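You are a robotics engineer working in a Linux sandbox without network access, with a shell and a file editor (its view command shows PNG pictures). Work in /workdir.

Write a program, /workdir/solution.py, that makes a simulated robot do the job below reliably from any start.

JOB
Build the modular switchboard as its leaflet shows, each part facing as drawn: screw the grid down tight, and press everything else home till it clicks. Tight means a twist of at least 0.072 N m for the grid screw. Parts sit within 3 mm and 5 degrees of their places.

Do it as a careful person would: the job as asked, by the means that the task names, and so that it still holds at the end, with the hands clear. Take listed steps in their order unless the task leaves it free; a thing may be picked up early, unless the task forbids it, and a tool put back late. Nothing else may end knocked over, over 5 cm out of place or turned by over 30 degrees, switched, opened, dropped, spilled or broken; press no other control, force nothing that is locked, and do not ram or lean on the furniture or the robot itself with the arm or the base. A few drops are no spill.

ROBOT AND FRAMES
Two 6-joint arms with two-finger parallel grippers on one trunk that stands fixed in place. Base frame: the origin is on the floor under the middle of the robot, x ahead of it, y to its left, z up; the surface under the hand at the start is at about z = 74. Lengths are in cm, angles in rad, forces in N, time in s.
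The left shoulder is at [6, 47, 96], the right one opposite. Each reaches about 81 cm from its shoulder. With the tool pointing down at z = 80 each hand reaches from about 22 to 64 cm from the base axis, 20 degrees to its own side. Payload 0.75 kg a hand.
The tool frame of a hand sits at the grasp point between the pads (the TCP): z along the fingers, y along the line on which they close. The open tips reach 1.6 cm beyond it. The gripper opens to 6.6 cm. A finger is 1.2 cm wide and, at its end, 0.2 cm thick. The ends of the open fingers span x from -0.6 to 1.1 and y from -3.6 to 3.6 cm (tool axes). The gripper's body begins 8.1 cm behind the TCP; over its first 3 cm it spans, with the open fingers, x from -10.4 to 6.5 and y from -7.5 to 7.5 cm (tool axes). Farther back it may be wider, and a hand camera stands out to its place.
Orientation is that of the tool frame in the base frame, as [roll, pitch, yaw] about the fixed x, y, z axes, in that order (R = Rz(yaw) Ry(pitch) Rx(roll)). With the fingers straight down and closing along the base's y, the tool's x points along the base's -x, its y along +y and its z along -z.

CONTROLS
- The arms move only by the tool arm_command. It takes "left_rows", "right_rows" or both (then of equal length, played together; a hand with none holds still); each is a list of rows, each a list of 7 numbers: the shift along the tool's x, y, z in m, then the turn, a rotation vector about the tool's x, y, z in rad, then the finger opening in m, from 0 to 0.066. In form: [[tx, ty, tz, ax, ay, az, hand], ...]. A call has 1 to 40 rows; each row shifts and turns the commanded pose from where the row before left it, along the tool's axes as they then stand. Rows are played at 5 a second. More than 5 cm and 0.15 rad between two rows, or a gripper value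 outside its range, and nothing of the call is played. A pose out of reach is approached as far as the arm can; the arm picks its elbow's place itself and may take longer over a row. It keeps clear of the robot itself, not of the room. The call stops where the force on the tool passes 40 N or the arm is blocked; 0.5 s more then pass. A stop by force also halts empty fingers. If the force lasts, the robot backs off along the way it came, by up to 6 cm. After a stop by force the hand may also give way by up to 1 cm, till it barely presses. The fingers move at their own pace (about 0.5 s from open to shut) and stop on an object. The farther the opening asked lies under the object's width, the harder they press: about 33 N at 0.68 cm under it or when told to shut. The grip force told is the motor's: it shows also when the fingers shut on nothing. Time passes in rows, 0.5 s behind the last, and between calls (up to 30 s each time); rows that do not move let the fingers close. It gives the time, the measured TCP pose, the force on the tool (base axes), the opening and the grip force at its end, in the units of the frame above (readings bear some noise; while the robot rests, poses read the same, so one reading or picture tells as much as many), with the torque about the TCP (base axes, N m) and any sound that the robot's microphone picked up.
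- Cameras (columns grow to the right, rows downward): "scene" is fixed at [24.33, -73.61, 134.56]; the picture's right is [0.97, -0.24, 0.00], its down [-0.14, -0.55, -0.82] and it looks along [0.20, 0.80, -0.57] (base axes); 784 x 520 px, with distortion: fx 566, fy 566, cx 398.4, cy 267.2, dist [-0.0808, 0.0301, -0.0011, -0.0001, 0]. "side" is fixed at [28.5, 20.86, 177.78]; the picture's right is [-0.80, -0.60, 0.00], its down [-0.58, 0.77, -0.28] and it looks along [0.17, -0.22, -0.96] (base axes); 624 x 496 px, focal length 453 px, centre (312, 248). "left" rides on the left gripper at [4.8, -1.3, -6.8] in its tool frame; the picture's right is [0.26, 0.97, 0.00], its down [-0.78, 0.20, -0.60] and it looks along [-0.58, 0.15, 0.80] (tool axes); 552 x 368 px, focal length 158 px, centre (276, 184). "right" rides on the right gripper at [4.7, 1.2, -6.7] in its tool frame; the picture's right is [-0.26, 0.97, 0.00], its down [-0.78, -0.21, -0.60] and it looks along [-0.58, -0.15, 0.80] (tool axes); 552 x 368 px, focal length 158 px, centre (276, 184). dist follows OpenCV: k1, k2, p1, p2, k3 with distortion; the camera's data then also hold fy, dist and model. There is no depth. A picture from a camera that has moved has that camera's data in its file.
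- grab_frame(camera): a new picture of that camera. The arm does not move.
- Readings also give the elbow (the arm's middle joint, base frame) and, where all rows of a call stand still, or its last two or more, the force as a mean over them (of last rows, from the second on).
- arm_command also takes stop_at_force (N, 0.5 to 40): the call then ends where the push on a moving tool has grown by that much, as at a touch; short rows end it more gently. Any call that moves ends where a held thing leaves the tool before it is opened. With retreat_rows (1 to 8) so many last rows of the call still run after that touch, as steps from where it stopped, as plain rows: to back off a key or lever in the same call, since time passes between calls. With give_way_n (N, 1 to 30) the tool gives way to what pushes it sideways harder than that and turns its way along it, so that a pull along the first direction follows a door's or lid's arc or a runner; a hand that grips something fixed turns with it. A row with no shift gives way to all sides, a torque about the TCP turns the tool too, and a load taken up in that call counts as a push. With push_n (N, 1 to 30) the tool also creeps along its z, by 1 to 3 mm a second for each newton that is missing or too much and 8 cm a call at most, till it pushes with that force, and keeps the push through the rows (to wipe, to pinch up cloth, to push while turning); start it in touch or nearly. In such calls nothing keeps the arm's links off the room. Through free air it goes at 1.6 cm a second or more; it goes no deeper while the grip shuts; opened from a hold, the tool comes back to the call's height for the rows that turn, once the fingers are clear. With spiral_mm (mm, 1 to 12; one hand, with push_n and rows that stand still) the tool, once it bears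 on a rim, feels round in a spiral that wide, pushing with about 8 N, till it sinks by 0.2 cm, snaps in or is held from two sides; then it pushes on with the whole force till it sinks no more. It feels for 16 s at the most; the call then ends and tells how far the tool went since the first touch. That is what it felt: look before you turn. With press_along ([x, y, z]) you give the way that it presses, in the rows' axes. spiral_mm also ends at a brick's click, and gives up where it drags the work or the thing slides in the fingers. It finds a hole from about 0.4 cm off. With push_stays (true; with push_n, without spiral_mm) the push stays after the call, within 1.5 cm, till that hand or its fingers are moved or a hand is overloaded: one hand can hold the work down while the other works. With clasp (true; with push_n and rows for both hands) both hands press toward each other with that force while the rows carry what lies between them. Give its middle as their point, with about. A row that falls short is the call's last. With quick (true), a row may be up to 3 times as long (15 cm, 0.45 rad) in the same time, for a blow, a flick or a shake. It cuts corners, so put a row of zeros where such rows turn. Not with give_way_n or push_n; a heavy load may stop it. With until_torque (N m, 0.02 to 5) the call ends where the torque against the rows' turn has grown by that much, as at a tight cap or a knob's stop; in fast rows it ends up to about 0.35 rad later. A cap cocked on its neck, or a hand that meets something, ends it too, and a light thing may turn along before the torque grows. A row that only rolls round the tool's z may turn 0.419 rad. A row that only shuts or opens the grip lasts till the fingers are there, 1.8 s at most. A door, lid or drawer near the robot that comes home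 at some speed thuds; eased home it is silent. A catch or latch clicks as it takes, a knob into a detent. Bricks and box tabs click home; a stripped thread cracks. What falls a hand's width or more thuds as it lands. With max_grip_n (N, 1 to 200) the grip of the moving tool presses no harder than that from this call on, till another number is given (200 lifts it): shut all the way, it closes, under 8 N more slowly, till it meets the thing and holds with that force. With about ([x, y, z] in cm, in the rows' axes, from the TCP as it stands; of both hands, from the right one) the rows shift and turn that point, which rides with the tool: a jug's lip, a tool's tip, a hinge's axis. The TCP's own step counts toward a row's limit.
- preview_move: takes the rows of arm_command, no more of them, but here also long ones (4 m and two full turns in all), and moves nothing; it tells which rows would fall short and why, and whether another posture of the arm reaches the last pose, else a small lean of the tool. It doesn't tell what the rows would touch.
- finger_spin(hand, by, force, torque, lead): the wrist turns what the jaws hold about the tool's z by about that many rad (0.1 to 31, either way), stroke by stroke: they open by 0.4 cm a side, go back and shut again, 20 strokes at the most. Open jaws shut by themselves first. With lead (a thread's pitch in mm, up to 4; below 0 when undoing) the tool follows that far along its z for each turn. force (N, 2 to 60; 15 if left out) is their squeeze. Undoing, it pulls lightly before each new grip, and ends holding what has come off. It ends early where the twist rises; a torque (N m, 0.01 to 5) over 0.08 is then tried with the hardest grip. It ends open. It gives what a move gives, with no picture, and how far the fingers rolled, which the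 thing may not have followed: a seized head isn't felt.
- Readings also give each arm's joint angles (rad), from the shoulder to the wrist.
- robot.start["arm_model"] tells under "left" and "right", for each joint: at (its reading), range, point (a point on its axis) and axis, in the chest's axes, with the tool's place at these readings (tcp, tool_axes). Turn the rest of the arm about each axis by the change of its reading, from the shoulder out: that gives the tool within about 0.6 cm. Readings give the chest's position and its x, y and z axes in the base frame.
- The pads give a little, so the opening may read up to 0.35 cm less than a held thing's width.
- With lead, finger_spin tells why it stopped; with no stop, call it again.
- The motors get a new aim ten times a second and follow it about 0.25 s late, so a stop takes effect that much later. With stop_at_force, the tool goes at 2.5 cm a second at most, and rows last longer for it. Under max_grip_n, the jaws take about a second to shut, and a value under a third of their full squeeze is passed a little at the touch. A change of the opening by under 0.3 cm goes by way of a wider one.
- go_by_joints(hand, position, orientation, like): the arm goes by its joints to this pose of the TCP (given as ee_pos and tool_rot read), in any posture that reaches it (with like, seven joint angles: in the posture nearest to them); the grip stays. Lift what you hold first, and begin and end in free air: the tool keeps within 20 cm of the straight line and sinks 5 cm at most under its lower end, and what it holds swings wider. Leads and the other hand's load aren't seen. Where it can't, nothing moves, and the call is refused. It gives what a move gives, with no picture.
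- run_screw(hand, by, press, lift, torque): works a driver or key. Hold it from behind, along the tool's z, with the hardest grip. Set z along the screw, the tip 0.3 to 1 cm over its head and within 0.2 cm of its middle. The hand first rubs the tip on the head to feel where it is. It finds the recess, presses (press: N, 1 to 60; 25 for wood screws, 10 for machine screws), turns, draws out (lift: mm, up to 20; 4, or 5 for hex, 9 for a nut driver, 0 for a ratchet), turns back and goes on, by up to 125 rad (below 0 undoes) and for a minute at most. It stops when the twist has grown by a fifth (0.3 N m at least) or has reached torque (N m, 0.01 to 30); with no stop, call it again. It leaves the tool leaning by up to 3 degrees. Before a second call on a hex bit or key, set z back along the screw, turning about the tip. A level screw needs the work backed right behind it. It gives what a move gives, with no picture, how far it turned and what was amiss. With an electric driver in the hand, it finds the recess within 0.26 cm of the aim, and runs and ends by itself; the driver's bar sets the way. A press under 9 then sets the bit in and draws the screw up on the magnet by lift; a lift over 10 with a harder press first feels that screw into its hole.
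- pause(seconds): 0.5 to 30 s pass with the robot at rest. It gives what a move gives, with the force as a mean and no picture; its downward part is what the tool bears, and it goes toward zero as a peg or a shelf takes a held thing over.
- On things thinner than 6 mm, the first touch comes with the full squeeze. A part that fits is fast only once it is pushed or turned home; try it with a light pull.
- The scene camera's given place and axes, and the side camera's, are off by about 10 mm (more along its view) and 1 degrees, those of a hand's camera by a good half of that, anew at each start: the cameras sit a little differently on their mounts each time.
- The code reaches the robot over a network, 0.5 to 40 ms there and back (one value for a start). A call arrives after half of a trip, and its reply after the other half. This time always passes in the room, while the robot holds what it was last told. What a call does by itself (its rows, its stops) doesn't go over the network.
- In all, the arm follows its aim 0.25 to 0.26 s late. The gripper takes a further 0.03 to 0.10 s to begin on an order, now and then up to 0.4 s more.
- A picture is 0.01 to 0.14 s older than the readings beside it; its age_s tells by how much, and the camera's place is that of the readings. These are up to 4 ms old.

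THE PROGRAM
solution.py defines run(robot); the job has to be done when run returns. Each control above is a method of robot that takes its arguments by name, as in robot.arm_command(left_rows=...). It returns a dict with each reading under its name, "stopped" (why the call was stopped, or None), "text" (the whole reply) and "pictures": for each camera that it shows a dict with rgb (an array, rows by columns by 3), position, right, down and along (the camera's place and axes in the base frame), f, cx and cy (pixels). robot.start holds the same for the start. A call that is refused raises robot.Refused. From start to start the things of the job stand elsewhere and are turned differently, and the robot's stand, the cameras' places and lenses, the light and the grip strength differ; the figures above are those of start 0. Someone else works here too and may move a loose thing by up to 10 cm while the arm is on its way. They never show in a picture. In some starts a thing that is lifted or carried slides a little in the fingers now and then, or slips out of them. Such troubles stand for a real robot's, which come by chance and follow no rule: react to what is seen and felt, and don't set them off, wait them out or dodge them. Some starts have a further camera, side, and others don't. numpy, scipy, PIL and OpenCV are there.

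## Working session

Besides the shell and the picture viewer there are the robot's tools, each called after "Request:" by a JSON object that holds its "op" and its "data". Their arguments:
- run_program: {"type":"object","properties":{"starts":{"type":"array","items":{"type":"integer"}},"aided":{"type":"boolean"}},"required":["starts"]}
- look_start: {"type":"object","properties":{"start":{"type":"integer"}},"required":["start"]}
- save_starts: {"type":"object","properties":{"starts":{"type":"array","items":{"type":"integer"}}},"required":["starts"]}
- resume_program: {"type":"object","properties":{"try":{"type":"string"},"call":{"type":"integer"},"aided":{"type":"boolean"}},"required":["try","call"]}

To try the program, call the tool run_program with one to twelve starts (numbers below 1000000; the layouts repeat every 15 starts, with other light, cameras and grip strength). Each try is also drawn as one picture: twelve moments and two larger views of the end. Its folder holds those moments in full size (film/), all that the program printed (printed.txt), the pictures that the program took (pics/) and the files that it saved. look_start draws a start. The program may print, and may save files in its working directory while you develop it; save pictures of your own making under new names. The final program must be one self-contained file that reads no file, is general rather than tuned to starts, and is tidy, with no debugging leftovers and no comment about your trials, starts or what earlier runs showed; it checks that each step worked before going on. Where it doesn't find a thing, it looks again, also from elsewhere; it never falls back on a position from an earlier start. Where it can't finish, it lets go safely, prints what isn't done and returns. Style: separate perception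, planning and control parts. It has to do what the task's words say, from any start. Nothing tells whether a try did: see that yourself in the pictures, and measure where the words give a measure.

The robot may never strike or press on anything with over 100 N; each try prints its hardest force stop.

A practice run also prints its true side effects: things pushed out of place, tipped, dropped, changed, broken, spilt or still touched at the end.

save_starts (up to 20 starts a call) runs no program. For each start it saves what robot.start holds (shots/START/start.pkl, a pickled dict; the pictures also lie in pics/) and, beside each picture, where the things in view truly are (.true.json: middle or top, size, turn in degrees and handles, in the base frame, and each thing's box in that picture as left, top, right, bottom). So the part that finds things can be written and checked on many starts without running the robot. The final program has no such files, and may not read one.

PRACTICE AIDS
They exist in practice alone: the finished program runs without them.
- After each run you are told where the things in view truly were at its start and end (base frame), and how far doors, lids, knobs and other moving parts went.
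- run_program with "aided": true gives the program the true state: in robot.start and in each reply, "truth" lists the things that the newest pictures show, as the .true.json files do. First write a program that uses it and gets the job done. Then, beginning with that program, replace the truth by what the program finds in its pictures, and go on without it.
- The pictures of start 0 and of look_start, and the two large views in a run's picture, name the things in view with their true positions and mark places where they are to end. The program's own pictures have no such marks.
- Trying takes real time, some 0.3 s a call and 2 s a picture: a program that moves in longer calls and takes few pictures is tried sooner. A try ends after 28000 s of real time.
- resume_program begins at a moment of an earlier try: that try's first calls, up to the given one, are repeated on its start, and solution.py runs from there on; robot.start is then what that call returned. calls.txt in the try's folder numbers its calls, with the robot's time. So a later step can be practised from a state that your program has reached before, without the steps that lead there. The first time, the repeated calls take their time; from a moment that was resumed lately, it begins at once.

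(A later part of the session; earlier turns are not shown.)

```bash
cd /workdir && cat src/e_control.py; sed -n 1,300p src/f_job.py
```

```text
# ======================================================================================
# Control
# ======================================================================================


def camera_pose(shot):
    pose = shift(*shot["position"])
    pose[:3, :3] = Rotation.from_matrix(np.array([shot["right"], shot["down"], shot["along"]]).T).as_matrix()
    return pose


class Arm:
    """Moves one arm in the work frame, and makes up for the sag and the friction of its soft joints."""

    SAG = np.array([0, -11.2, -7.6, -7, -2.4, 0]) / 1000
    FRICTION = np.array([2, 4.5, 4, 3.3, 3.4, 3.2]) / 1000
    LOAD_FRICTION = np.array([0, 5.7, 4, 0, 2, 0]) / 1000

    def __init__(self, robot, side, sounds):
        self.robot, self.side, self.sounds = robot, side, sounds
        self.linkage = Linkage(robot.start, side)
        self.read(robot.start)
        mount = inverse(self.linkage.pose(self.q)) @ camera_pose(robot.start["pictures"][side])
        self.calibration = Calibration(self.linkage, mount)
        self.aim = self.q  # what the motors were last told; None where the robot has changed that by itself
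        self.trim = np.zeros(6)
        self.opening = WIDEST
        self.load = None  # what the hand holds, placed in the tool's frame
        self.holds = []  # the poses in which to expect it there
        self.purchase = None  # the pose in which it was meant to be held

    def read(self, reply):
        pose = shift(*reply[self.side + "_ee_pos"])
        pose[:3, :3] = Rotation.from_euler("xyz", reply[self.side + "_tool_rot"]).as_matrix()
        self.linkage.posture = -1 if reply[self.side + "_joint angles"][5] < 0 else 1
        self.q = self.linkage.joints(pose)
        self.width = reply[self.side + "_width"]
        self.force, self.torque = (np.array(reply[self.side + name]) for name in ("_contact_force", "_ft_torque"))
        self.stopped = reply.get("stopped")
        self.sounds.update((reply.get("heard") or "").replace(",", " ").split())
        self.reply = reply  #dbg
        if reply.get("heard") or self.stopped or 'out of reach' in reply['text']: report(self, '  !')  #dbg

    @property
    def tool(self):
        return self.calibration.tool(self.q)

    @property
    def rest(self):
        """A pose on the arm's own side, out of the other arm's way."""
        return self.calibration.base @ shift(*self.linkage.shoulder + [29, 0, 10]) @ FINGERS_DOWN

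    def station(self, bend):
        """Joint angles with room for the wrist to bend up or down like this, on the way from the shoulder to the box."""
        outward = -apply(self.calibration.base, self.linkage.shoulder)
        return np.array([self.linkage.sense * np.arctan2(outward[1], outward[0]), 0, 2.06, 0, bend, 0])

    @property
    def slide(self):
        """How far the load has slid out from between the pads."""
        return (apply(inverse(self.load.pose), PAD) - apply(inverse(self.purchase), PAD))[2]

    def twist_about(self, point):
        """The torque on the tool about the upright through the point, in N m."""
        return (self.torque + np.cross(self.tool[:3, 3] - point, self.force) / 100)[2]

    def body(self):
        """Points on the hand and on what it holds, with their margins."""
        points, margins = hand_points(max(self.width, self.opening), self.calibration.mount)
        if self.load:
            held = apply(self.load.pose, self.load.shape.surface())
            points, margins = np.r_[points, held], np.r_[margins, np.zeros(len(held))]
        return points, margins

    def aims(self, joints):
        """The aims that draw the joints through these angles; the first one only takes up the slack."""
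        at, aims = self.q, []
        for q in joints:
            levers = self.linkage.weight_levers(q)
            pull = np.clip((q - at) / 0.001, -1, 1)
            lead = self.trim + self.SAG * levers + pull * (self.FRICTION + self.LOAD_FRICTION * abs(levers))
            aims += [q + lead] if aims else [at + lead, q + lead]
            at = np.where(abs(pull) < 1, at, q)
        return aims

    def play(self, steps, **options):
        """Sends rows for these steps in the tool's axes."""
        rows = [[*np.round(np.divide(step, [100, 100, 100, 1, 1, 1]), 7).tolist(), self.opening / 100] for step in steps]
        for first in range(0, len(rows), 40):
            try:
                self.read(self.robot.arm_command(**{self.side + "_rows": rows[first:first + 40]}, **options))
            except self.robot.Refused as refusal:
                self.aim = None
                raise Failure("the robot refused a move") from refusal
            if self.stopped or "push_n" in options:
                self.aim = None
                return

    def follow(self, tools):
        """Runs through the tool poses, one in each row."""
        self.follow_joints(self.calibration.joints(np.array(tools)))

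    def follow_joints(self, joints):
        if self.aim is None:
            self.settle(self.tool, learn=False)
        aims, steps = self.aims(joints), []
        for before, after in itertools.pairwise(map(self.linkage.pose, [self.aim, *aims])):
            step = difference(inverse(before) @ after, shift())
            count = int(max(length(step[:3]) / 4.9, length(step[3:]) / 0.149)) + 1
            steps += [np.r_[apply(turn(-step[3:] * i / count), step[:3]), step[3:]] / count for i in range(count)]
        self.aim = aims[-1]
        self.play(steps)
        if self.stopped:
            raise Failure("the arm was stopped on its way")

    def settle(self, goal, learn=True):
        """Goes the last millimetres to a pose, by an aim that does not build on earlier ones."""
        aim = self.aims([self.calibration.joints(goal)])[-1]
        pose = self.linkage.pose(aim)
        try:
            self.read(self.robot.go_by_joints(hand=self.side, position=pose[:3, 3].tolist(),
                                              orientation=Rotation.from_matrix(pose[:3, :3]).as_euler("xyz").tolist(),
                                              like=np.insert(aim, 2, 0).tolist()))
            self.aim = self.q if self.stopped else aim
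        except self.robot.Refused:
            self.aim = self.q if self.aim is None else self.aim
            self.follow([goal])
        if learn and length(goal[:3, 3] - self.tool[:3, 3]) < 0.4:
            self.trim = np.clip(self.trim + 0.15 * (self.calibration.joints(goal) - self.q), -0.008, 0.008)

    def go(self, goal, pace=1.0):
        self.follow(sweep(self, self.tool, goal, pace))

    def travel(self, goal, things):
        self.follow(route(self, goal, things))
        self.settle(goal)

    def move_joints(self, goal):
        """Turns all joints evenly to these angles."""
        self.follow_joints(np.linspace(self.q, goal, int(abs(goal - self.q).max() / 0.09) + 2)[1:])

    def wait(self):
        self.read(self.robot.pause(seconds=0.5))

    def grip(self, opening, rows=3, **options):
        self.opening = float(np.clip(opening, 0, WIDEST))
        self.play(np.zeros((rows, 6)), **options)

    def push(self, force, rows, **options):
        """Presses straight down."""
        self.play(np.zeros((rows, 6)), push_n=force, press_along=(-self.tool[2, :3]).tolist(), **options)

    def roll(self, angle, rate=0.4, **options):
        """Turns the last joint alone."""
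        if self.aim is None:
            self.settle(self.tool, learn=False)
        count = int(abs(angle) / rate) + 1
        self.aim = self.aim + self.linkage.sense * angle * np.eye(6)[5]
        self.play([np.eye(6)[5] * angle / count] * count, **options)

    def picture(self):
        shot = self.robot.grab_frame(camera=self.side)["pictures"][self.side]
        return Picture(shot, self.q, self.width, self.calibration.mount, self.calibration.camera(self.q)[0])
TIGHT = 2 * 0.072  # in N m: twice the twist that the job asks for, as the arm's own friction blurs the reading
THREAD = 39  # how far a screw turns from its first bite till its head bears on the grid
EMPTY = 0.15  # fingers that shut farther than this hold nothing
SCREW_OPENING = 1.4  # any wider, and a finger would meet the box's wall


class Workplace:
    """Knows the things on the bench, and moves the hand cameras to find them."""

    LOW_AREAS = [((MAT_X[0], MAT_Y[0]), (MAT_X[1], MAT_Y[1]), 0), ((TABLE_FRONT, -42), (MAT_X[0], 42), TABLE_Z),
                 ((15, -33), (16.5, -28), HOLDER_FLOOR)]
    RACK_AREAS = [((MAT_X[0], 14), (MAT_X[1], MAT_Y[1]), RACK_TOP)]

    def __init__(self, robot):
        self.sounds = set()
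        self.dice = np.random.default_rng(0)  # makes a second try differ from the first
        self.arms = [Arm(robot, side, self.sounds) for side in ("left", "right")]
        self.arm = None  # the one that is over the bench
        self.box, self.bench, self.fittings = Thing(BOX), Thing(BENCH), Thing(FITTINGS)
        self.seats = leaflet()
        self.loose, self.built = [], []
        self.bearing = shift()  # the work frame as the arm had to take it when it last had a free view of the box
        self.keep_out = []  # the room that the other arm takes up while both are over the bench
        self.driver_home = None
        self.lost = []  # kinds of parts that are gone, each with the point where it was last known to be

    def missing(self):
        kinds = [seat.kind for seat in self.seats if seat.part is None] + [DRIVER]
        for part in self.loose:
            kinds.remove(part.kind)
        return kinds

    def parts(self, without=None):
        return [part for part in (*self.loose, *self.built) if part is not without]

    def things(self, without=None):
        stand = Thing(STAND, (self.arm or self.arms[0]).calibration.base)
        return [self.box, self.bench, self.fittings, Thing(ROOM), stand, *self.keep_out, *self.parts(without)]

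    def travel(self, goal):
        self.arm.travel(goal, [*self.things(), Thing(CLUTTER)])

    def use(self, arm):
        """Makes this arm the working one; the other goes out of its way."""
        if self.arm not in (None, arm):
            self.travel(self.arm.rest)
        self.arm = arm
        return arm

    def look(self, learn=False):
        """A picture whose camera is placed by the box and the bench, as far as it shows them."""
        picture, calibration = self.arm.picture(), self.arm.calibration
        fit = hunt_camera(picture, calibration.doubt(picture.joints), [self.box, self.bench], self.parts())
        say('look', self.arm.side, fit.score, fit.found, fit.sought, dd(difference(fit.pose, picture.camera)))  #dbg
        if fit.found > 40 and fit.share > 0.6:
            picture.camera = fit.pose
            if learn and fit.share > 0.75:
                calibration.learn_view(picture.joints, fit.pose, fit.information)
        return picture

    def calibrate(self, arm):
        """Learns how the camera sits on the hand, where the box stands, and how the joints' readings err."""
        calibration = self.use(arm).calibration = Calibration(arm.linkage, arm.calibration.given_mount)
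        outward = np.sign(arm.linkage.shoulder[1])
        for y, pitch in ((38, 0.9), (30, 1.0), (44, 0.8)):
            arm.go(calibration.base @ shift(35, outward * y, 112) @ turn(-pitch * Y) @ FINGERS_DOWN)
            pictures = []
            for opening in (0.8, 3.5, WIDEST):
                arm.grip(opening, 4)
                pictures.append(arm.picture())
            fit = find_mount(pictures)
            say('mount', fit.found, fit.sought, dd(difference(fit.pose, calibration.given_mount)))  #dbg
            if fit.share > 0.8:
                break
        else:
            raise Failure("the camera does not show its fingers")
        calibration.learn_mount(fit.pose, fit.information)
        for x, y in [(38, 6), (35, -4), (40, 16), (33, 6)] + self.dice.uniform(-1.5, 1.5, (4, 2)):
            arm.go(within_reach(arm, calibration.base @ shift(x, y, 99) @ turn(-outward * 0.3 * X) @ FINGERS_DOWN))
            picture = arm.picture()
            fit = find_box(picture)
            say('box', fit.found, fit.sought)  #dbg
            if fit.found > 120 and fit.share > 0.8:
                break
        else:
            raise Failure("the wall box is not to be seen")
        calibration.learn_view(picture.joints, fit.pose, fit.information)
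        pictures = [picture]
        for x, y, distance, step in ((0, 0, 24, 0.7), (0, 0, 22, 0.9), (0, 0, 20, 1.2), (0, 0, 18, 1.5), (0, 0, 17, 2),
                                     (-4, 10, 20, 2), (0, 0, 16, 2), (-5, 18, 20, 2), (0, 0, 16, 2), (0, 0, 16, 2)):
            tools = viewpoints(arm, [x, outward * y, BOX_TOP], distance, [*self.things(), Thing(CLUTTER)])[::3]
            joints = calibration.joints(tools)
            near = length(joints - arm.q) < step
            if near.any():
                self.travel(tools[near][np.argmax([np.linalg.det(calibration.doubt(q)) for q in joints[near]])])
                pictures.append(self.look(learn=True))
        if calibration.revise(pictures, [self.box, self.bench]) < 0.83:
            raise Failure("the views of the wall box do not agree")
        return pictures[4:]

    def view(self, target, distance, learn=False, sight=None):
        """Takes a picture of the target, if either arm can: from above, or along the line of sight either way."""
        for arm in sorted(self.arms, key=lambda arm: arm is not self.arm):
            tools = viewpoints(arm, target, distance, [*self.things(), Thing(CLUTTER)])
            if len(tools):
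                rays = unit(target - (tools @ arm.calibration.mount)[:, :3, 3])
                askew = length(tools[:, :2, 2]) if sight is None else 2 * abs(abs(rays @ sight) - 0.75)
                self.use(arm)
                self.travel(tools[np.argmin(length(arm.calibration.joints(tools) - arm.q) + 4 * askew)])
                return [self.look(learn)]
        return []

    def survey(self):
        """Calibrates both arms and finds the parts."""
        for arm in self.arms:
            arm.go(shift(z=4) @ arm.tool)
            arm.go(arm.rest)
        pictures = []
        for arm, ys in zip(self.arms, ((8, 21, 33), (-3, -15, -25, -35))):
            pictures += self.calibrate(arm)
            for row, y in enumerate(ys):
                for x in ((-10, 2, 14) if y < -10 else (-8, 12))[::(-1) ** row]:
                    pictures += self.view([x, y, 2], 19, learn=True)
        self.discover(pictures)
        for x, y in ((13, -10), (12, -34), (2, -19), (-9, -13), (-9, -31), (3, -37), (14, -21), (-12, -2)):
            if self.missing():
                pictures += self.view([x, y, 2], 15)
                self.discover(pictures, np.array([x, y]))

    def discover(self, pictures, around=None, fallen=False):
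        """Adds the missing parts that the pictures show, anywhere or within 14 cm of a point."""
        for big in (True, False):
            areas = self.LOW_AREAS[:1] + self.RACK_AREAS if big else self.LOW_AREAS
            if fallen:
                tops = {round(apply(t.pose, t.shape.high)[2], 1) for t in self.parts() if t.kind.plate}
                areas = areas + [((-12, -12), (20, 40), z) for z in tops]
                areas += [((-BOX_X, -BOX_Y), (BOX_X, BOX_Y), z) for z in (FLOOR, LEDGE_TOP, BOX_TOP, FACE)]
            if around is not None:
                areas = [(np.maximum(low, around[:2] - 14), np.minimum(high, around[:2] + 14), z) for low, high, z in areas]
            areas = [area for area in areas if np.less(area[0], area[1]).all()]
            for tipped in (False, True)[:1 + (fallen and not big)]:
                wanted = [kind for kind in self.missing() if (kind.shape.radius > 8) == big]
                for part in find_parts(pictures, wanted, areas, [self.box, self.bench, self.fittings, *self.parts()], tipped):
                    say('found', part.kind.name, pp(part.pose), part.mark, part.evidence)  #dbg
                    self.loose.append(part)
                    if part.kind is DRIVER and self.driver_home is None:
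                        self.driver_home = part.pose

    def search(self, kind, near, views=None):
        """Looks over the bench, first near the given point, for a missing part of this kind. Tells if it is found."""
        wanted, pictures = self.missing().count(kind), []
        for target, distance in search_pattern(near)[:views] if wanted else ():
            self.arm.opening = WIDEST
            for picture in self.view(target, distance):
                pictures = [*pictures[-7:], picture]
                self.review(picture)
                if len(pictures) > 1:
                    self.discover(pictures, target, fallen=True)
            if self.missing().count(kind) < wanted:
                return True
        return False

    def lose(self, part):
        say('lost', part.kind.name, pp(part.pose))  #dbg
        self.loose.remove(part)
        self.lost.append((part.kind, part.pose[:3, 3]))

    def find_lost(self):
        for _ in range(4):
            if self.lost:
                self.search(*self.lost.pop(0), views=6)
        self.lost.clear()

    def supply(self, kind):
        """The loose parts of this kind; they are searched for if none is known."""
        self.find_lost()
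        if not any(part.kind is kind for part in self.loose) and not self.search(kind, self.arm.tool[:3, 3]):
            raise Failure(f"the {kind.name} is nowhere to be seen")
        return [part for part in self.loose if part.kind is kind]

    def review(self, picture):
        """Forgets the loose parts that the picture would show plainly if they were still in their places."""
        for part in list(self.loose):
            tops = apply(part.pose, part.shape.corners())
            tops, others = tops[np.argsort(tops[:, 2])[4:]], [self.box, self.fittings, *self.parts(part)]
            plain = picture.shows(tops) & (length(tops - picture.eye) < 20) & ~picture.blocked(tops, others)
            if plain.all() and part.kind is not SCREW and recognise([picture], part, others)[0] < LIKELY:
                self.lose(part)

    def confirm(self, part, picture):
        """Updates a loose part from a close picture."""
        snap('confirm', self, part)  #dbg
        mark, seen = recognise([picture], part, [self.box, *self.parts(part)])
        say('confirm', part.kind.name, mark, *([dd(difference(seen.pose, part.pose)), seen.evidence] if seen else []))  #dbg
        if mark < LIKELY - 0.14 * (part.kind is SCREW):  # glare may blot out half of a screw's head
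            self.lose(part)
            raise Failure(f"the {part.kind.name} is not where it was")
        if part.kind in FACING_SIGNS:
            seen.evidence += part.evidence * np.sign(seen.pose[:3, 0] @ part.pose[:3, 0])
            seen.pose = seen.pose @ turn(np.pi * (seen.evidence < 0) * Z)
        part.pose, part.evidence = seen.pose, abs(seen.evidence)

    def inspect(self, part):
        """Looks at a rocker switch from its sides, which tells best which way it faces."""
        part.inspected = True
        for distance in (14, 12.5, 16):
            for picture in self.view(apply(part.pose, CAP_TOP * Z), distance, sight=part.pose[:3, 1]):
                self.confirm(part, picture)
            if part.evidence > 8:
                return

    @property
    def grid(self):
        return next((part for part in self.built if part.kind is GRID), None)

    @property
    def grid_play(self):
        """How the grid is shifted and turned in the box."""
        return shift(*self.grid.pose[:2, 3]) @ turn(yaw_of(self.grid.pose) * Z) if self.grid else shift()

    def landmarks(self, without):
        parts = [part for part in self.built if part is not without]
        modules = [part for part in parts if part.kind in MODULES]
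        if len(modules) == len(MODULES):
            parts = [part for part in parts if part not in modules] + [Thing(FULL_ROWS, self.grid_play)]
        return [self.box, *parts]

    def sight_box(self, without=None):
        """A picture placed by the box and what is built into it, and the work frame as the arm has to take it."""
        picture, load = self.arm.picture(), self.arm.load
        expected, others = picture.camera, [part for part in self.parts() if part is without or part in self.loose]
        snap('box', self, without)  #dbg
        if load:
            self.check_hold(picture)
        about_box = lever(picture.eye - BOX_TOP * Z)
        doubt = self.arm.calibration.doubt(picture.joints) + about_box @ spread(0.15, 0.15, 0, 0, 0, 0.01) @ about_box.T
        veiled = load and load.kind.plate
        if veiled:
            picture.camera = inverse(self.bearing) @ expected
            doubt = about_box @ spread(0.12, 0.12, 0.04, 0.001, 0.001, 0.001) @ about_box.T
        fit = place_camera(picture, doubt, self.landmarks(without), others, load)
        self.fit = fit  #dbg
        picture.camera = fit.pose if fit.share > 0.5 else expected
        frame = expected @ inverse(picture.camera)
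        self.bearing = self.bearing if veiled else frame
        return picture, frame

    def check_hold(self, picture):
        """Updates how the working hand holds its load."""
        load = self.arm.load
        snap('hold', self)  #dbg
        fit, hold = locate_held(picture, load.shape, self.arm.holds)
        self.hold = fit, difference(fit.pose, load.pose)  #dbg
        if self.arm.width < EMPTY or fit.share < 0.45:
            say('hold', self.arm.width, fit.found, fit.sought)  #dbg
            raise Failure(f"the {load.kind.name} does not sit in the fingers")
        load.pose, self.arm.holds = fit.pose, [hold]


class Builder(Workplace):
    """Takes the parts, puts them into their seats and makes them fast."""

    def place_of(self, seat):
        """The seat's pose; all that the grid bears follows its play."""
        return seat.pose if seat.kind in (GRID, SCREW) else self.grid_play @ seat.pose

    def sight_seat(self, seat):
        """The seat's pose as the working arm has to take it. A screw has to pass the grid's hole first."""
        picture, frame = self.sight_box(seat.part)
        if seat.kind is not SCREW:
            return frame @ self.place_of(seat)
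        self.grid.pose = locate([picture], self.grid, spread(0.1, 0.1, *[1e-3] * 3, 0.01), (3, 2), [self.box]).pose
        return frame @ self.grid_play @ seat.pose

    def lift(self, height):
        self.arm.go(within_reach(self.arm, shift(z=height) @ self.arm.tool), 0.25)

    def take(self, part, carry):
        """Comes down over the part, looking at it on the way, and closes the fingers on it."""
        arm, planned = self.use(carry.arm), part.pose
        arm.opening = min(carry.opening + FINGER_GAP, WIDEST)
        self.travel(within_reach(arm, shift(z=max(2.4, 5 - apply(planned @ carry.take, PAD)[2])) @ planned @ carry.take))
        arm.opening = carry.opening
        for rise in (1.6, 0):
            picture = arm.picture()
            self.confirm(part, picture)
            self.review(picture)
            if part.kind.symmetry == ROUND:
                part.pose = part.pose @ turn(yaw_of(inverse(part.pose) @ planned) * Z)
            change = difference(part.pose, planned)
            if self.lost or length(change[:3]) > 1 or length(change[3:]) > 0.3:
                raise Failure(f"the {part.kind.name} or a part beside it lies otherwise than it seemed")
            goal = within_reach(arm, shift(z=rise) @ part.pose @ carry.take) if rise else part.pose @ carry.take
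            arm.go(goal, 0.2)
            arm.settle(goal)
        say('at', dd(difference(arm.tool, goal)), arm.force)  #dbg
        if length(difference(arm.tool, goal)[:3]) > 0.4:
            self.lose(part)
            raise Failure(f"something keeps the hand from the {part.kind.name}")
        arm.grip(0, 5, max_grip_n=200)
```

```bash
cd /workdir && sed -n 300,580p src/f_job.py
```

```text
        arm.grip(0, 5, max_grip_n=200)
        if not carry.width - 0.5 < arm.width < carry.opening - FINGER_GAP + 0.25:
            say('width', arm.width)  #dbg
            arm.grip(carry.opening)
            self.lift(2.5)
            raise Failure(f"the fingers missed the {part.kind.name}")
        self.loose.remove(part)
        slip = apply(inverse(arm.tool) @ goal, PAD) - PAD
        arm.load, arm.purchase, part.pose = part, carry.held, shift(slip[0], 0, slip[2]) @ carry.held
        self.lift(1.6)
        unturned = difference(inverse(carry.take), carry.held)
        arm.holds = [nudged(part.pose, share * unturned) for share in np.linspace(0, 1, int(length(unturned[3:]) / 0.12) + 1)]
        self.check_hold(arm.picture())
        say('held', self.hold[0].found, self.hold[0].sought, dd(self.hold[1]), 'w', arm.width)  #dbg

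    def let_go(self, pose):
        """Opens the fingers round the load, which then has this pose, and draws them off upwards."""
        arm, part = self.arm, self.arm.load
        for gap in (1.1, 0.8, 0.6, 0.45):
            if clearance(hand_points(arm.width + gap, arm.calibration.mount), shift(z=0.3) @ arm.tool, self.things()) > 0.05:
                break
        arm.grip(arm.width + gap, 4)
        arm.load, part.pose = None, pose
        self.lift(2.5)
        return part

    def set_down(self, place):
        """Stands the load on the mat."""
        arm = self.arm
        self.travel(within_reach(arm, shift(z=1) @ place @ inverse(arm.load.pose)))
        self.check_hold(arm.picture())
        for rise in (0.3, -0.1):
            arm.go(shift(z=rise) @ place @ inverse(arm.load.pose), 0.1)
            arm.settle(shift(z=rise) @ place @ inverse(arm.load.pose), learn=rise > 0)
        say('set down', dd(difference(arm.tool @ arm.load.pose, place)), arm.force)  #dbg
        self.loose.append(self.let_go(place))

    def align(self, seat, twist, rise, tolerance, tries):
        """Brings the load over its seat by sight. Gives the seat's pose as the arm has to take it."""
        arm, radius = self.arm, length(seat.kind.shape.high[:2])
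        for left in reversed(range(tries)):
            target = self.sight_seat(seat) @ twist
            if seat.kind.symmetry == ROUND:
                arm.load.pose = arm.load.pose @ turn(yaw_of(inverse(arm.tool @ arm.load.pose) @ target) * Z)
            tool = shift(z=rise) @ target @ inverse(arm.load.pose)
            if np.isinf(strain(arm, tool)):
                tool = within_reach(arm, tool, arm.load.pose[:3, 3])
            goal = tool @ arm.load.pose
            room = clearance(hand_points(arm.width, arm.calibration.mount), shift(z=seat.release - rise) @ tool, self.things())
            leans = np.isinf(strain(arm, tool)) or tilt_of(goal) * radius > 0.3 + rise - seat.entry
            if leans or room < -0.6 or arm.slide > 0.4:
                say('turned', room, arm.slide, pp(tool @ FINGERS_DOWN), pp(goal))  #dbg
                raise Failure(f"the {seat.kind.name} has shifted in the fingers")

            def miss():
                step = difference(arm.tool @ arm.load.pose, goal)
                return max(abs(step[:2]).max() + 0.7 * radius * abs(step[5]), abs(step[2]) / 4, length(step[3:5]) * min(radius, 2))

            say('align', rise, miss(), dd(difference(arm.tool @ arm.load.pose, goal)), 'box', self.fit.found, self.fit.sought, pp(target), 'hold', self.hold[0].found, self.hold[0].sought, dd(self.hold[1]), arm.slide)  #dbg
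            if miss() < tolerance:
                break
            for _ in range(4):
                arm.settle(tool)
                if miss() < 0.8 * tolerance:
                    break
        return target

    def lower(self, target, rise, pace):
        """Lowers the load to this height over the target. Gives the height that it has got to."""
        arm = self.arm
        arm.go(shift(z=rise) @ target @ inverse(arm.load.pose), pace)
        say('lower', rise, dd(difference(arm.tool @ arm.load.pose, target)), arm.force)  #dbg
        return self.height_over(target)

    def height_over(self, target):
        return (self.arm.tool @ self.arm.load.pose)[2, 3] - target[2, 3]

    def enter(self, seat, twist):
        """Gets the load past the rim of its seat, by feel where it comes down on it. Gives the seat's pose."""
        arm = self.arm
        inside = seat.entry - min(0.35, 0.4 * (seat.entry - seat.release))
        for attempt in range(4):
            target = self.align(seat, twist, seat.entry + 0.42, 0.05, 3)
            if self.lower(target, max(seat.entry - 0.7, seat.release - 0.05), 0.06) > inside and attempt:
                if seat.kind is COVER:
                    return target  # there is no room for the fingers, so it is left to be shuffled in
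                arm.push(4, 3, spiral_mm=3)
                say('spiral', dd(difference(arm.tool @ arm.load.pose, target)), arm.force)  #dbg
                target = shift(*difference(arm.tool @ arm.load.pose, target)[:2]) @ target
            if self.height_over(target) < inside:
                return target
            self.lift(0.5)
        raise Failure(f"the {seat.kind.name} does not go into its seat")

    def find_thread(self, seat, target):
        """Feels a screw that has passed the grid into the mouth of the box's thread."""
        arm = self.arm
        for _ in range(3):
            if self.height_over(target) < seat.release + 0.2:
                return
            arm.push(4, 3, spiral_mm=2)
            say('thread', dd(difference(arm.tool @ arm.load.pose, target)), arm.force)  #dbg
        if self.height_over(target) > seat.release + 0.3:
            raise Failure("the screw does not find its thread")

    def insert(self, seat, goal):
        """Sets the load into its seat and lets go of it."""
        arm, twist = self.arm, turn(yaw_of(inverse(self.place_of(seat)) @ goal) * Z)
        clear = seat.entry + (2.0 if seat.kind in MODULES else 1.0)
        self.travel(within_reach(arm, shift(z=clear) @ self.place_of(seat) @ twist @ inverse(arm.load.pose)))
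        self.align(seat, twist, clear, 0.15, 3)
        target = self.enter(seat, twist)
        if seat.kind in MODULES:
            target = shift(y=-0.08) @ target  # keeps its cap off the neighbour's
        if seat.kind is SCREW:
            target = inverse(self.grid_play) @ target
            self.lower(target, seat.release - 0.15, 0.06)
            self.find_thread(seat, target)
        elif seat.kind is not COVER:
            self.lower(target, seat.release - 0.05, 0.1)
            if seat.force and "snap" not in self.sounds:
                arm.push(seat.force, 6)
                say('push', dd(difference(arm.tool @ arm.load.pose, target)), arm.force)  #dbg
        seat.part = self.let_go(self.place_of(seat) @ shift(z=seat.release * (seat.kind is SCREW)) @ twist)
        self.built.append(seat.part)

    def bring(self, seat):
        """Fetches a part for the seat; it changes hands or grasps on the mat where one grasp cannot do it."""
        for _ in range(10):
            parts = self.supply(seat.kind)
            part, carry = plan_carry(self.arms, parts, shift(z=seat.release) @ self.place_of(seat), self.things(), self.loose)
            if part.kind is ROCKER and part.evidence < 8 and not part.inspected:
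                self.inspect(part)
                continue
            say('PLAN', part.kind.name, pp(part.pose), carry.arm.side, carry.cost, carry.final or pp(carry.goal), 'tool', pp(part.pose @ carry.take @ FINGERS_DOWN), pp(carry.goal @ inverse(carry.held) @ FINGERS_DOWN))  #dbg
            if carry.final and part.kind.plate:
                self.use(carry.arm).opening = carry.opening
                self.travel(within_reach(carry.arm, shift(z=1.2) @ carry.goal @ inverse(carry.held)))
                self.sight_box()
                say('bearing', self.fit.found, self.fit.sought, pp(self.bearing @ self.place_of(seat)))  #dbg
            self.take(part, carry)
            if carry.final:
                self.sounds.discard("snap")
                return self.insert(seat, carry.goal)
            self.set_down(carry.goal)
        raise Failure(f"the {seat.kind.name} cannot be brought to its seat")

    def offset_of(self, seat):
        """How far the part is seen to be off its seat. One that is not in it at all counts as loose again."""
        picture, _ = self.sight_box(seat.part)
        part, others = seat.part, [self.box, *self.parts(seat.part)]
        home = shift(z=seat.pose[2, 3] - part.pose[2, 3]) @ part.pose
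        fits = [locate([picture], Thing(part.shape, shift(z=rise) @ home), spread(0.08, 0.08, 0.3, 0.02, 0.02, 0.02),
                       (5, 3, 2), others) for rise in np.arange(0, seat.entry + 0.2, 0.45)]
        fit = max(fits, key=lambda fit: fit.share + 0.1 * (fit is fits[0]))
        say('offset', [(f.found, f.sought) for f in fits], dd(difference(fit.pose, home)))  #dbg
        if fit.share < 0.4:
            self.unseat(seat, None)
        if seat.kind is GRID and fit.pose[2, 3] < home[2, 3] + 0.2:
            part.pose = shift(*fit.pose[:2, 3], home[2, 3]) @ turn(yaw_of(fit.pose) * Z)
        return fit.pose, difference(fit.pose, home)

    def unseat(self, seat, pose):
        part, seat.part = seat.part, None
        self.built.remove(part)
        self.loose.append(part)
        if pose is None:
            self.lose(part)
        else:
            part.pose = pose
        raise Failure(f"the {seat.kind.name} does not sit in its place")

    def press(self, part, force, rise=0.0, **options):
        """Presses with both fingertips on the middle of a part that stands this high over its seat."""
        top = apply(part.pose, part.kind.patches[0][2] * Z) + rise * Z
        arm, arm.opening, tool = plan_press(self.arms, part, top, self.things(part))
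        self.use(arm)
        self.travel(within_reach(arm, shift(z=2) @ tool))
        tool = self.sight_box(part)[1] @ tool
        arm.go(shift(z=0.9) @ tool, 0.2)
        arm.settle(shift(z=0.9) @ tool)
        arm.go(shift(z=0.1) @ tool, 0.1)
        arm.push(force, 3 if options else 10, **options)
        say('press', force, dd(difference(arm.tool, tool)), arm.force)  #dbg
        self.lift(2.5)

    def shuffle_in(self, seat):
        """Moves a plate that hangs on a rim about with the fingertips till it drops in."""
        for left in reversed(range(5)):
            pose, offset = self.offset_of(seat)
            if offset[2] + 6 * abs(offset[3:5]).sum() < seat.entry - 0.33:
                return
            if not left or length(offset[:2]) + 10 * abs(offset[5]) > 0.6:
                self.unseat(seat, pose)
            self.press(seat.part, 2.5, offset[2], spiral_mm=3)

    def press_round(self, part):
        """Presses again on all that this part may have sprung out of its catch."""
        self.sounds.clear()
        for seat in self.seats:
            if seat.done and seat.force and part.distance(apply(seat.part.pose, seat.part.shape.surface())).min() < 2.5:
                if seat.part.pose[2, 3] > FLOOR or self.grid is None:
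                    self.press(seat.part, seat.force)
        self.sounds.discard("snap")

    def snap_home(self, seat):
        """Presses the part till it clicks, and its neighbours too where something was heard to spring out."""
        clicked = "snap" in self.sounds
        for factor in (1, 1.7, 2.5):
            if clicked and "pop" not in self.sounds:
                break
            pose, offset = self.offset_of(seat)
            if offset[2] > seat.entry - 0.15 or factor > 1 and offset[2] > 0.6:
                self.unseat(seat, pose)
            if "pop" in self.sounds:
                self.press_round(seat.part)
            self.press(seat.part, factor * seat.force)
            clicked = clicked or "snap" in self.sounds
        pose, offset = self.offset_of(seat)
        if not clicked and length(offset[:3]) > 0.2:
            self.unseat(seat, pose)

    def pinch(self, seat, grasp):
        """Closes the fingers on a screw's head, with their tips just clear of the grid."""
        arm = self.arm
        goal = self.sight_box(seat.part)[1] @ grasp
        arm.settle(shift(z=0.9) @ goal)
        for _ in range(5):
            arm.settle(goal, learn=False)
            if length(difference(arm.tool, goal)[:3] * [1, 1, 2]) < 0.12:
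                break
        self.d = difference(arm.tool, goal)  #dbg
        arm.grip(0)
        if not 0.62 < arm.width < 1.0:
            say('pinch', self.d[:3], arm.width)  #dbg
            arm.grip(SCREW_OPENING)
            self.lift(2.5)
            raise Failure("the fingers missed the screw's head")

    def run_down(self, seat):
        """Spins the screw in with the fingers till its head bears on the grid."""
        arm, start = plan_turning(self.arms, [*seat.pose[:2, 3], GRID_TOP + 0.13])
        grasp = start @ shift(-0.15)
        self.use(arm).opening = SCREW_OPENING
        self.travel(within_reach(arm, shift(z=1.5) @ grasp))
        while seat.turned < THREAD + 2:
            self.pinch(seat, grasp)
            before = arm.q[5]
            arm.roll(STROKE, until_torque=0.2)
            angle = abs(arm.q[5] - before)
            say('stroke', self.d[:3], angle, bool(arm.stopped), 'w', arm.width, arm.force[2], arm.torque[2], screws_truth(self))  #dbg
            seat.turned += max(angle, STROKE / 2)
            arm.grip(SCREW_OPENING)
            self.lift(1.3)
            arm.roll(-angle)
        self.lift(1.0)
        seat.part.pose = seat.pose

    def fasten(self, seat):
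        if seat.kind.plate:
            self.shuffle_in(seat)
        if seat.force:
            self.snap_home(seat)
        if seat.kind is SCREW:
            self.run_down(seat)

    def install(self, seat):
        if seat.part is None:
            self.bring(seat)
        self.fasten(seat)
        seat.done = True

    def feel_down(self, place):
        """Lowers a load that hangs in the fingers in an unknown way till it touches the mat, and leaves it there."""
        arm = self.arm
        tool = place @ inverse(arm.load.pose)
        self.travel(within_reach(arm, shift(z=min(arm.load.shape.radius, 14)) @ tool))
        drop = -arm.tool[2, :3] * (apply(arm.tool, FINGERTIP)[2] - apply(place, arm.load.shape.corners())[:, 2].min() - 0.5)
        arm.play([np.r_[drop / 30, 0, 0, 0]] * 30, stop_at_force=12)
        self.loose.append(self.let_go(place))
        self.lose(self.loose[-1])
```

```bash
cd /workdir && sed -n 580,820p src/f_job.py; cat dev/harness.py
```

```text
        self.lose(self.loose[-1])


class Driving:
    """One hand turns a screw with the upright screwdriver while the other one's camera guides its tip."""

    HOVER, PRESS = 0.8, -0.7  # the heights over the head at which the tip is aimed

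    def __init__(self, workplace, seat):
        self.workplace, self.screw = workplace, seat.part
        self.arm, self.watcher = workplace.arms
        self.head = apply(seat.pose, SCREW.shape.high * Z)
        self.views = []  # the watcher's poses, each with a picture without the screwdriver

    def pose(self, heading, rise):
        return driving_pose(self.arm, self.arm.load.pose, self.head + rise * Z, heading)

    def picture_from(self, view):
        if length(difference(view, self.watcher.tool)) > 0.5:
            self.workplace.travel(view)
        return self.workplace.sight_box(self.screw)[0]

    def post_watcher(self):
        """Holds the screwdriver high over the screw while the watcher finds its places and sees the bare head."""
        workplace, arm = self.workplace, self.arm
        arm.move_joints(arm.calibration.joints(self.pose(0.6 * SWING[0], 11)))
        workplace.arm, workplace.keep_out = self.watcher, driving_room(arm, self.head)
        self.watcher.grip(0.5)
        views = plan_watching(self.watcher, self.watcher.picture(), self.head, [*workplace.things(), Thing(CLUTTER)])
        self.views = [(view, self.picture_from(view)) for view in views]
        fit = locate([picture for _, picture in self.views], self.screw, spread(0.06, 0.06, 0.1, *[1e-3] * 3), (3, 2))
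        self.head = apply(fit.pose, SCREW.shape.high * Z)
        say('head', self.head, fit.found, fit.sought, [np.round(p.eye - self.head) for _, p in self.views])  #dbg

    def aim(self, heading, rise):
        """Brings the tip over the head by sight. Gives the hold with which the arm has to reckon at this heading."""
        arm = self.arm
        for _ in range(7):
            goal = self.pose(heading, rise)
            arm.go(goal, 0.3)
            for _ in range(2):
                arm.settle(goal)
            self.views.reverse()
            sights = [(self.picture_from(view), background) for view, background in self.views]
            expected = arm.tool @ arm.load.pose
            seen = locate_driver(sights, expected, 0.8 + 0.75 * rise)
            snap('obs', self.workplace, expected)  #dbg
            if seen is None:
                raise Failure("the screwdriver's tip is not to be seen")
            say('tip', heading, rise, dd(difference(seen, expected)), seen[:3, 3] - self.head, trace_blade.seen[1], self.workplace.fit.found, self.workplace.fit.sought)  #dbg
            arm.load.pose = inverse(arm.tool) @ seen
            if rise == self.HOVER and length(seen[:2, 3] - self.head[:2]) < 0.5 and tilt_of(seen) < 0.03:
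                return arm.load.pose
            rise = max(rise / 2, self.HOVER)
        raise Failure("the screwdriver's tip does not come over the screw")

    def swing(self, headings, rise, holds):
        """Swings the hand round the tip. Gives the twist that the arm reads at the end."""
        arm, poses = self.arm, []
        for heading in headings:
            share = (heading - SWING[0]) / (SWING[-1] - SWING[0])
            arm.load.pose = nudged(holds[0], share * difference(holds[-1], holds[0]))
            poses.append(self.pose(heading, rise))
        arm.follow(poses)
        return arm.twist_about(self.head)

    def stroke(self, holds, friction):
        """Sets the tip into the recess and turns in small steps till the screw is tight. Gives the twist at the end."""
        arm, width = self.arm, self.arm.width
        for _ in range(3):
            arm.settle(self.pose(SWING[0], 0.3))
            if length((arm.tool @ arm.load.pose)[:2, 3] - self.head[:2]) < 0.06:
                break
        arm.go(self.pose(SWING[0], self.PRESS), 0.04)
        twists = [0, 0]
        for heading, free in zip(SWING[1:], friction):
            twists = [*twists[-2:], self.swing([heading], self.PRESS, holds) - free]
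            say('  turn', heading, np.array(twists), (arm.tool @ arm.load.pose)[:3, 3] - self.head, arm.width, arm.force[2], screws_truth(self.workplace, True))  #dbg
            if np.mean(twists) > TIGHT or arm.width < width - 0.05:
                break
        slips = arm.width < width - 0.05
        twist = np.mean(twists[1:] if slips else twists)
        self.swing([min(heading + 0.03, SWING[0])], self.PRESS, holds)
        arm.go(shift(z=self.HOVER + 0.4) @ arm.tool, 0.06)
        if slips and twist < TIGHT:
            raise Failure("the screwdriver slips in the fingers")
        self.swing(SWING[SWING >= heading][::-1], self.HOVER, holds)
        return twist

    def tighten(self):
        """Gives the twist that the screw has taken, over what the arm's friction shows in a swing through the air."""
        self.post_watcher()
        first = self.aim(SWING[0], 3.2)
        friction = [self.swing([heading], self.HOVER, [first]) for heading in SWING[1:]]
        say('friction', np.array(friction))  #dbg
        friction = np.polyval(np.polyfit(SWING[1:], friction, 4), SWING[1:])
        last = self.aim(SWING[-1], self.HOVER)
        self.swing(SWING[::-1], self.HOVER, [first, last])
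        drift = None
        for _ in range(10):
            first = self.aim(SWING[0], self.HOVER)
            drift = difference(last, first) if drift is None else drift
            twist = self.stroke([first, nudged(first, drift)], friction)
            if twist > TIGHT:
                return twist
        raise Failure("the screw does not get tight")


class Job(Builder):
    """Goes through the leaflet's steps, and tries again where one of them fails."""

    def __init__(self, robot):
        super().__init__(robot)
        self.progress = 0

    def steps(self):
        """What is to be done, in words and as functions."""
        steps, screws = [("find the parts", self.survey)], [seat for seat in self.seats if seat.kind is SCREW]
        for seat in self.seats:
            steps.append((f"fit the {seat.kind.name}", functools.partial(self.install, seat)))
            if seat is screws[-1]:
                steps += [("tighten a grid screw", functools.partial(self.tighten, screw)) for screw in screws]
                steps.append(("put the screwdriver back", self.return_driver))
        return steps

    def take_driver(self, holds):
        """Takes the screwdriver in the best of these holds. Tells whether any of them is possible."""
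        driver, = self.supply(DRIVER)
        carry = plan_handling(self.arms[0], driver.pose, holds, self.things(driver))
        if np.isfinite(carry.cost):
            say('PLAN driver', carry.cost, driver.pose[:3, 3], carry.held[:3, 2:].T, carry.arm.calibration.joints(carry.goal @ carry.take))  #dbg
            driver.pose = carry.goal
            self.take(driver, carry)
        return np.isfinite(carry.cost)

    def raise_driver(self):
        """Takes the screwdriver across the fingers, by way of the empty rack where it lies far off, and stands it up."""
        arm = self.use(self.arms[0])
        if not arm.load and not self.take_driver(WORKING_HOLDS):
            if self.take_driver(FAR_HOLDS):
                self.set_down(plan_laying(arm, [DRIVER_RELAY], self.things()))
            if not self.take_driver(WORKING_HOLDS):
                raise Failure("the hand cannot take the screwdriver where it lies")
        if arm.linkage.posture > 0:
            self.travel(arm.calibration.tool(arm.station(1.1)))
            arm.move_joints(arm.station(-0.6))
        else:
            arm.go(within_reach(arm, shift(z=4) @ arm.tool), 0.4)

    def level_driver(self):
        """Sends the watching hand away and bends the other one's wrist down again."""
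        arm = self.arms[0]
        if self.keep_out or arm.q[4] < 0.2:
            self.use(arm)
            self.keep_out = []
            if arm.q[4] < -0.4:
                self.lift(3)
            arm.move_joints(arm.station(-0.6))
            arm.move_joints(arm.station(1.1))

    def tighten(self, seat):
        self.raise_driver()
        print(f"A grid screw took a twist of {Driving(self, seat).tighten():.2f} N m.")

    def return_driver(self):
        """Lays the screwdriver back into its rest; by way of the empty rack, for another hold, where that is far off."""
        arm = self.arms[0]
        self.level_driver()
        for _ in range(3):
            if arm.load:
                self.check_hold(arm.picture())
                self.set_down(plan_laying(arm, [self.driver_home, DRIVER_RELAY], self.things()))
                self.confirm(self.loose[-1], arm.picture())
            driver, = self.supply(DRIVER)
            if length(apply(driver.pose, [0 * Z, HANDLE * Z]) - apply(self.driver_home, [0 * Z, HANDLE * Z])).max() < 2.5:
                return
            carry = plan_handling(arm, shift(z=0.35) @ self.driver_home, FAR_HOLDS, self.things(driver))
            if np.isinf(carry.cost) or not (self.take_driver([carry.held]) or self.take_driver(FAR_HOLDS)):
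                break
        raise Failure("the screwdriver does not get back into its rest")

    def recover(self):
        """Frees the working hand after a step has failed."""
        for arm in self.arms:
            if arm.opening == 0:
                arm.grip(0 if arm.load else arm.width + 0.6)
            if arm.load and arm.width < EMPTY:
                self.lost.append((arm.load.kind, arm.tool[:3, 3]))
                arm.load = None
        self.level_driver()
        arm = self.arm
        if arm and arm.load:
            if arm.load.kind is DRIVER:
                place = plan_laying(arm, [self.driver_home, DRIVER_RELAY], self.things())
            else:
                place = plan_set_down(arm, self.things())
            try:
                self.set_down(place)
            except Failure:
                if not arm.load or arm.width < EMPTY:
                    raise
                self.feel_down(place)

    def persist(self, step, attempts=8):
        for attempt in range(attempts):
            try:
                if attempt:
                    self.recover()
                return step()
            except Failure as failure:
                say('FAILURE', failure)  #dbg
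                if attempt == attempts - 1:
                    raise

    def build(self):
        for _, step in self.steps():  #final
        for _, step in self.steps()[self.progress:]:  #dbg
            if not checkpoint(self): self.progress += 1; continue  #dbg
            self.persist(step)
            self.progress += 1

    def withdraw(self):
        """Puts down whatever is still held and takes the hand out of the way."""
        for step in (self.recover, self.recover, lambda: self.travel(self.arm.rest)) if self.arm else ():
            with contextlib.suppress(Failure):
                step()


def run(robot):
    job = Job(robot)  #final
    job = restored(robot) or Job(robot)  #dbg
    try:
        job.build()
        print("The switchboard is built.")
    except Failure as failure:
        print(f"Stopped because {failure}. Not done: " + ", ".join(name for name, _ in job.steps()[job.progress:]))
    job.withdraw()
import pickle as _pk, time as _time, traceback as _tb, json as _json, glob as _glob, os as _os
np.set_printoptions(precision=2,suppress=True,linewidth=220)
_LOG=[];_SAY=[None];OPT={}
def say(*a):
    if a and isinstance(a[0],str) and a[0]=='FAILURE':
        OPT['fails']=OPT.get('fails',99)-1
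        if OPT['fails']<0: say('LAST FAILURE',a[1]);raise SystemError('too many failures')
    a=[round(float(x),2) if isinstance(x,(float,np.floating)) else x for x in a]
    s=' '.join(' '.join(map(str,a)).replace('[ ','[').split())
    if _SAY[0] is None: print(f'[{len(_LOG)}]',s)
    elif _SAY[0]:
        with open(_SAY[0],'a') as f: print(f'[{len(_LOG)}]',s,file=f)
def pp(T): return 'None' if T is None else f'{T[:3,3]} y{np.degrees(yaw_of(T)):.1f} t{np.degrees(tilt_of(T)):.1f}'
def dd(d): return '<'+' '.join(f'{v*100:.0f}' for v in d[:3])+'|'+' '.join(f'{v:.1f}' for v in np.degrees(d[3:]))+'>'
def report(arm,tag,goal=None):
    r=arm.reply
    extra=[l.replace('; the commanded pose is now the measured one','')[:130] for l in r['text'].split('\n') if not l.startswith(('left_','right_','chest','clock','truth','stops so')) and 'joints allow' not in l]
    if _SAY[0] and 'torque grew' not in str(extra): say(tag,'w',arm.width,*extra)
class Recorder:
    def __init__(s,robot): s.robot=robot;s.start=robot.start;s.Refused=robot.Refused;s.f=open('log.pkl','wb');_pk.dump(('start',{},dict(robot.start)),s.f);s.truth=robot.start.get('truth');s.last=robot.start;s.moved=0
    def __getattr__(s,name):
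        def call(**kw):
            try: r=getattr(s.robot,name)(**kw)
            except s.robot.Refused as e:
                _LOG.append(name);_pk.dump((name,kw,str(e)),s.f);say('REFUSED',name,str(e)[:150]);raise
            q=dict(r)
            if q.get('pictures'): q['pictures']={k:dict(v,rgb=cv2.imencode('.png',np.asarray(v['rgb'],np.uint8))[1]) for k,v in q['pictures'].items()}
            if r.get('truth'): s.truth=r['truth']
            _LOG.append(name);_pk.dump((name,kw,q),s.f);s.f.flush()
            if name!='grab_frame': s.last=r;s.moved=len(_LOG)
            if s.last['clock']>OPT.get('clock',1e9): raise SystemError('time is up')
            return r
        return call
class _P(_pk.Pickler):
    def persistent_id(s,o):
        if isinstance(o,Recorder): return 'robot'
        if isinstance(o,(Kind,Shape)):
            for k,v in globals().items():
                if v is o: return k
                if isinstance(v,Kind) and v.shape is o: return k+'.shape'
        if isinstance(o,type) and globals().get(o.__name__) is o and o is not Rotation: return o.__name__
    def reducer_override(s,o):
        if type(o) in (Job,Builder,Arm,Linkage,Calibration,Thing,Part,Seat,Fit,Picture): return (object.__new__,(type(o),),o.__dict__)
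        return NotImplemented
class _Q(_P):
    def persistent_id(s,o):
        if isinstance(o,(Fit,Picture)) or any(o is x for x in s.drop): return 'none'
        return _P.persistent_id(s,o)
def snap(tag,J,x=None):
    if not _SAY[0] and 'snapfile' not in OPT: return
    import io;b=io.BytesIO();q=_Q(b);q.drop=[a.calibration.views for a in J.arms]+[a.reply for a in J.arms];q.dump((J,x))
    with open(OPT.get('snapfile','snaps.pkl'),'ab') as f: _pk.dump((J.arms[0].robot.__dict__.get('i',len(_LOG)),tag,b.getvalue()),f)
Linkage.posture=1
def load_state(f,robot):
    u=_pk.Unpickler(open(f,'rb'));u.persistent_load=lambda k:robot if k=='robot' else eval(k);return u.load()
def checkpoint(J):
    i=J.progress
    if 'n' not in OPT: OPT['n']=start_number(J.arms[0].robot) if isinstance(OPT.get('skip'),dict) else None
    sk=OPT.get('skip',())
    if i in (sk.get(OPT['n'],()) if isinstance(sk,dict) else sk): return False
    say('SEAT',i,J.steps()[i][0],'call',J.arms[0].robot.moved,'t',J.arms[0].robot.last['clock'])
    with open(f'state{i}.pkl','wb') as f: _P(f).dump(J)
    if i>=OPT.get('until',99): raise SystemError('until')
    return True
def screws_truth(J,new=False):
    R=J.arms[0].robot
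    if not R.truth or (new and not OPT.get('watch')): return ''
    if new: J.arm.picture();snap('obs',J,J.arms[0].tool@J.arms[0].load.pose)
    return [(t['yaw'],t['centre'][2]) for t in R.truth if t['name']=='grid screw' and t['centre'][2]>78]
def start_number(robot):
    for f in _glob.glob('/workdir/shots/*/pics/*scene.json'):
        if length(np.subtract(_json.load(open(f))['position'],robot.start['pictures']['scene']['position']))<.02: return int(f.split('/')[3])
def restored(robot):
    if robot.start['clock']>1:
        J=load_state('/workdir/runs/'+OPT['state'],robot);J.__class__=Job
        if 'keep_out' not in J.__dict__:
            J.keep_out=[];J.driver_home=shift(15.25,5.8)@DRIVER_LYING;J.loose.append(Part(DRIVER,J.driver_home));n=sum(s.done for s in J.seats);J.progress=n+1+3*(n>5)
        for a in J.arms: a.read(robot.start)
        for s,t in zip(J.seats,leaflet()): s.entry,s.release,s.force,s.pose=t.entry,t.release,t.force,t.pose
        J.progress=OPT.get('progress',J.progress)
        return J
_run=globals().get('run')
def run(robot):
    _SAY[0]='say.txt';t=_time.time();c=_time.process_time();R=Recorder(robot)
    try: globals().get('experiment',_run)(R)
    except SystemError as e: say(e)
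    except Exception: say(_tb.format_exc());print(_tb.format_exc()[-400:])
    say('END clock',R.last['clock'],'real',_time.time()-t,'cpu',_time.process_time()-c,'MB',__import__('resource').getrusage(0).ru_maxrss//1000)
```

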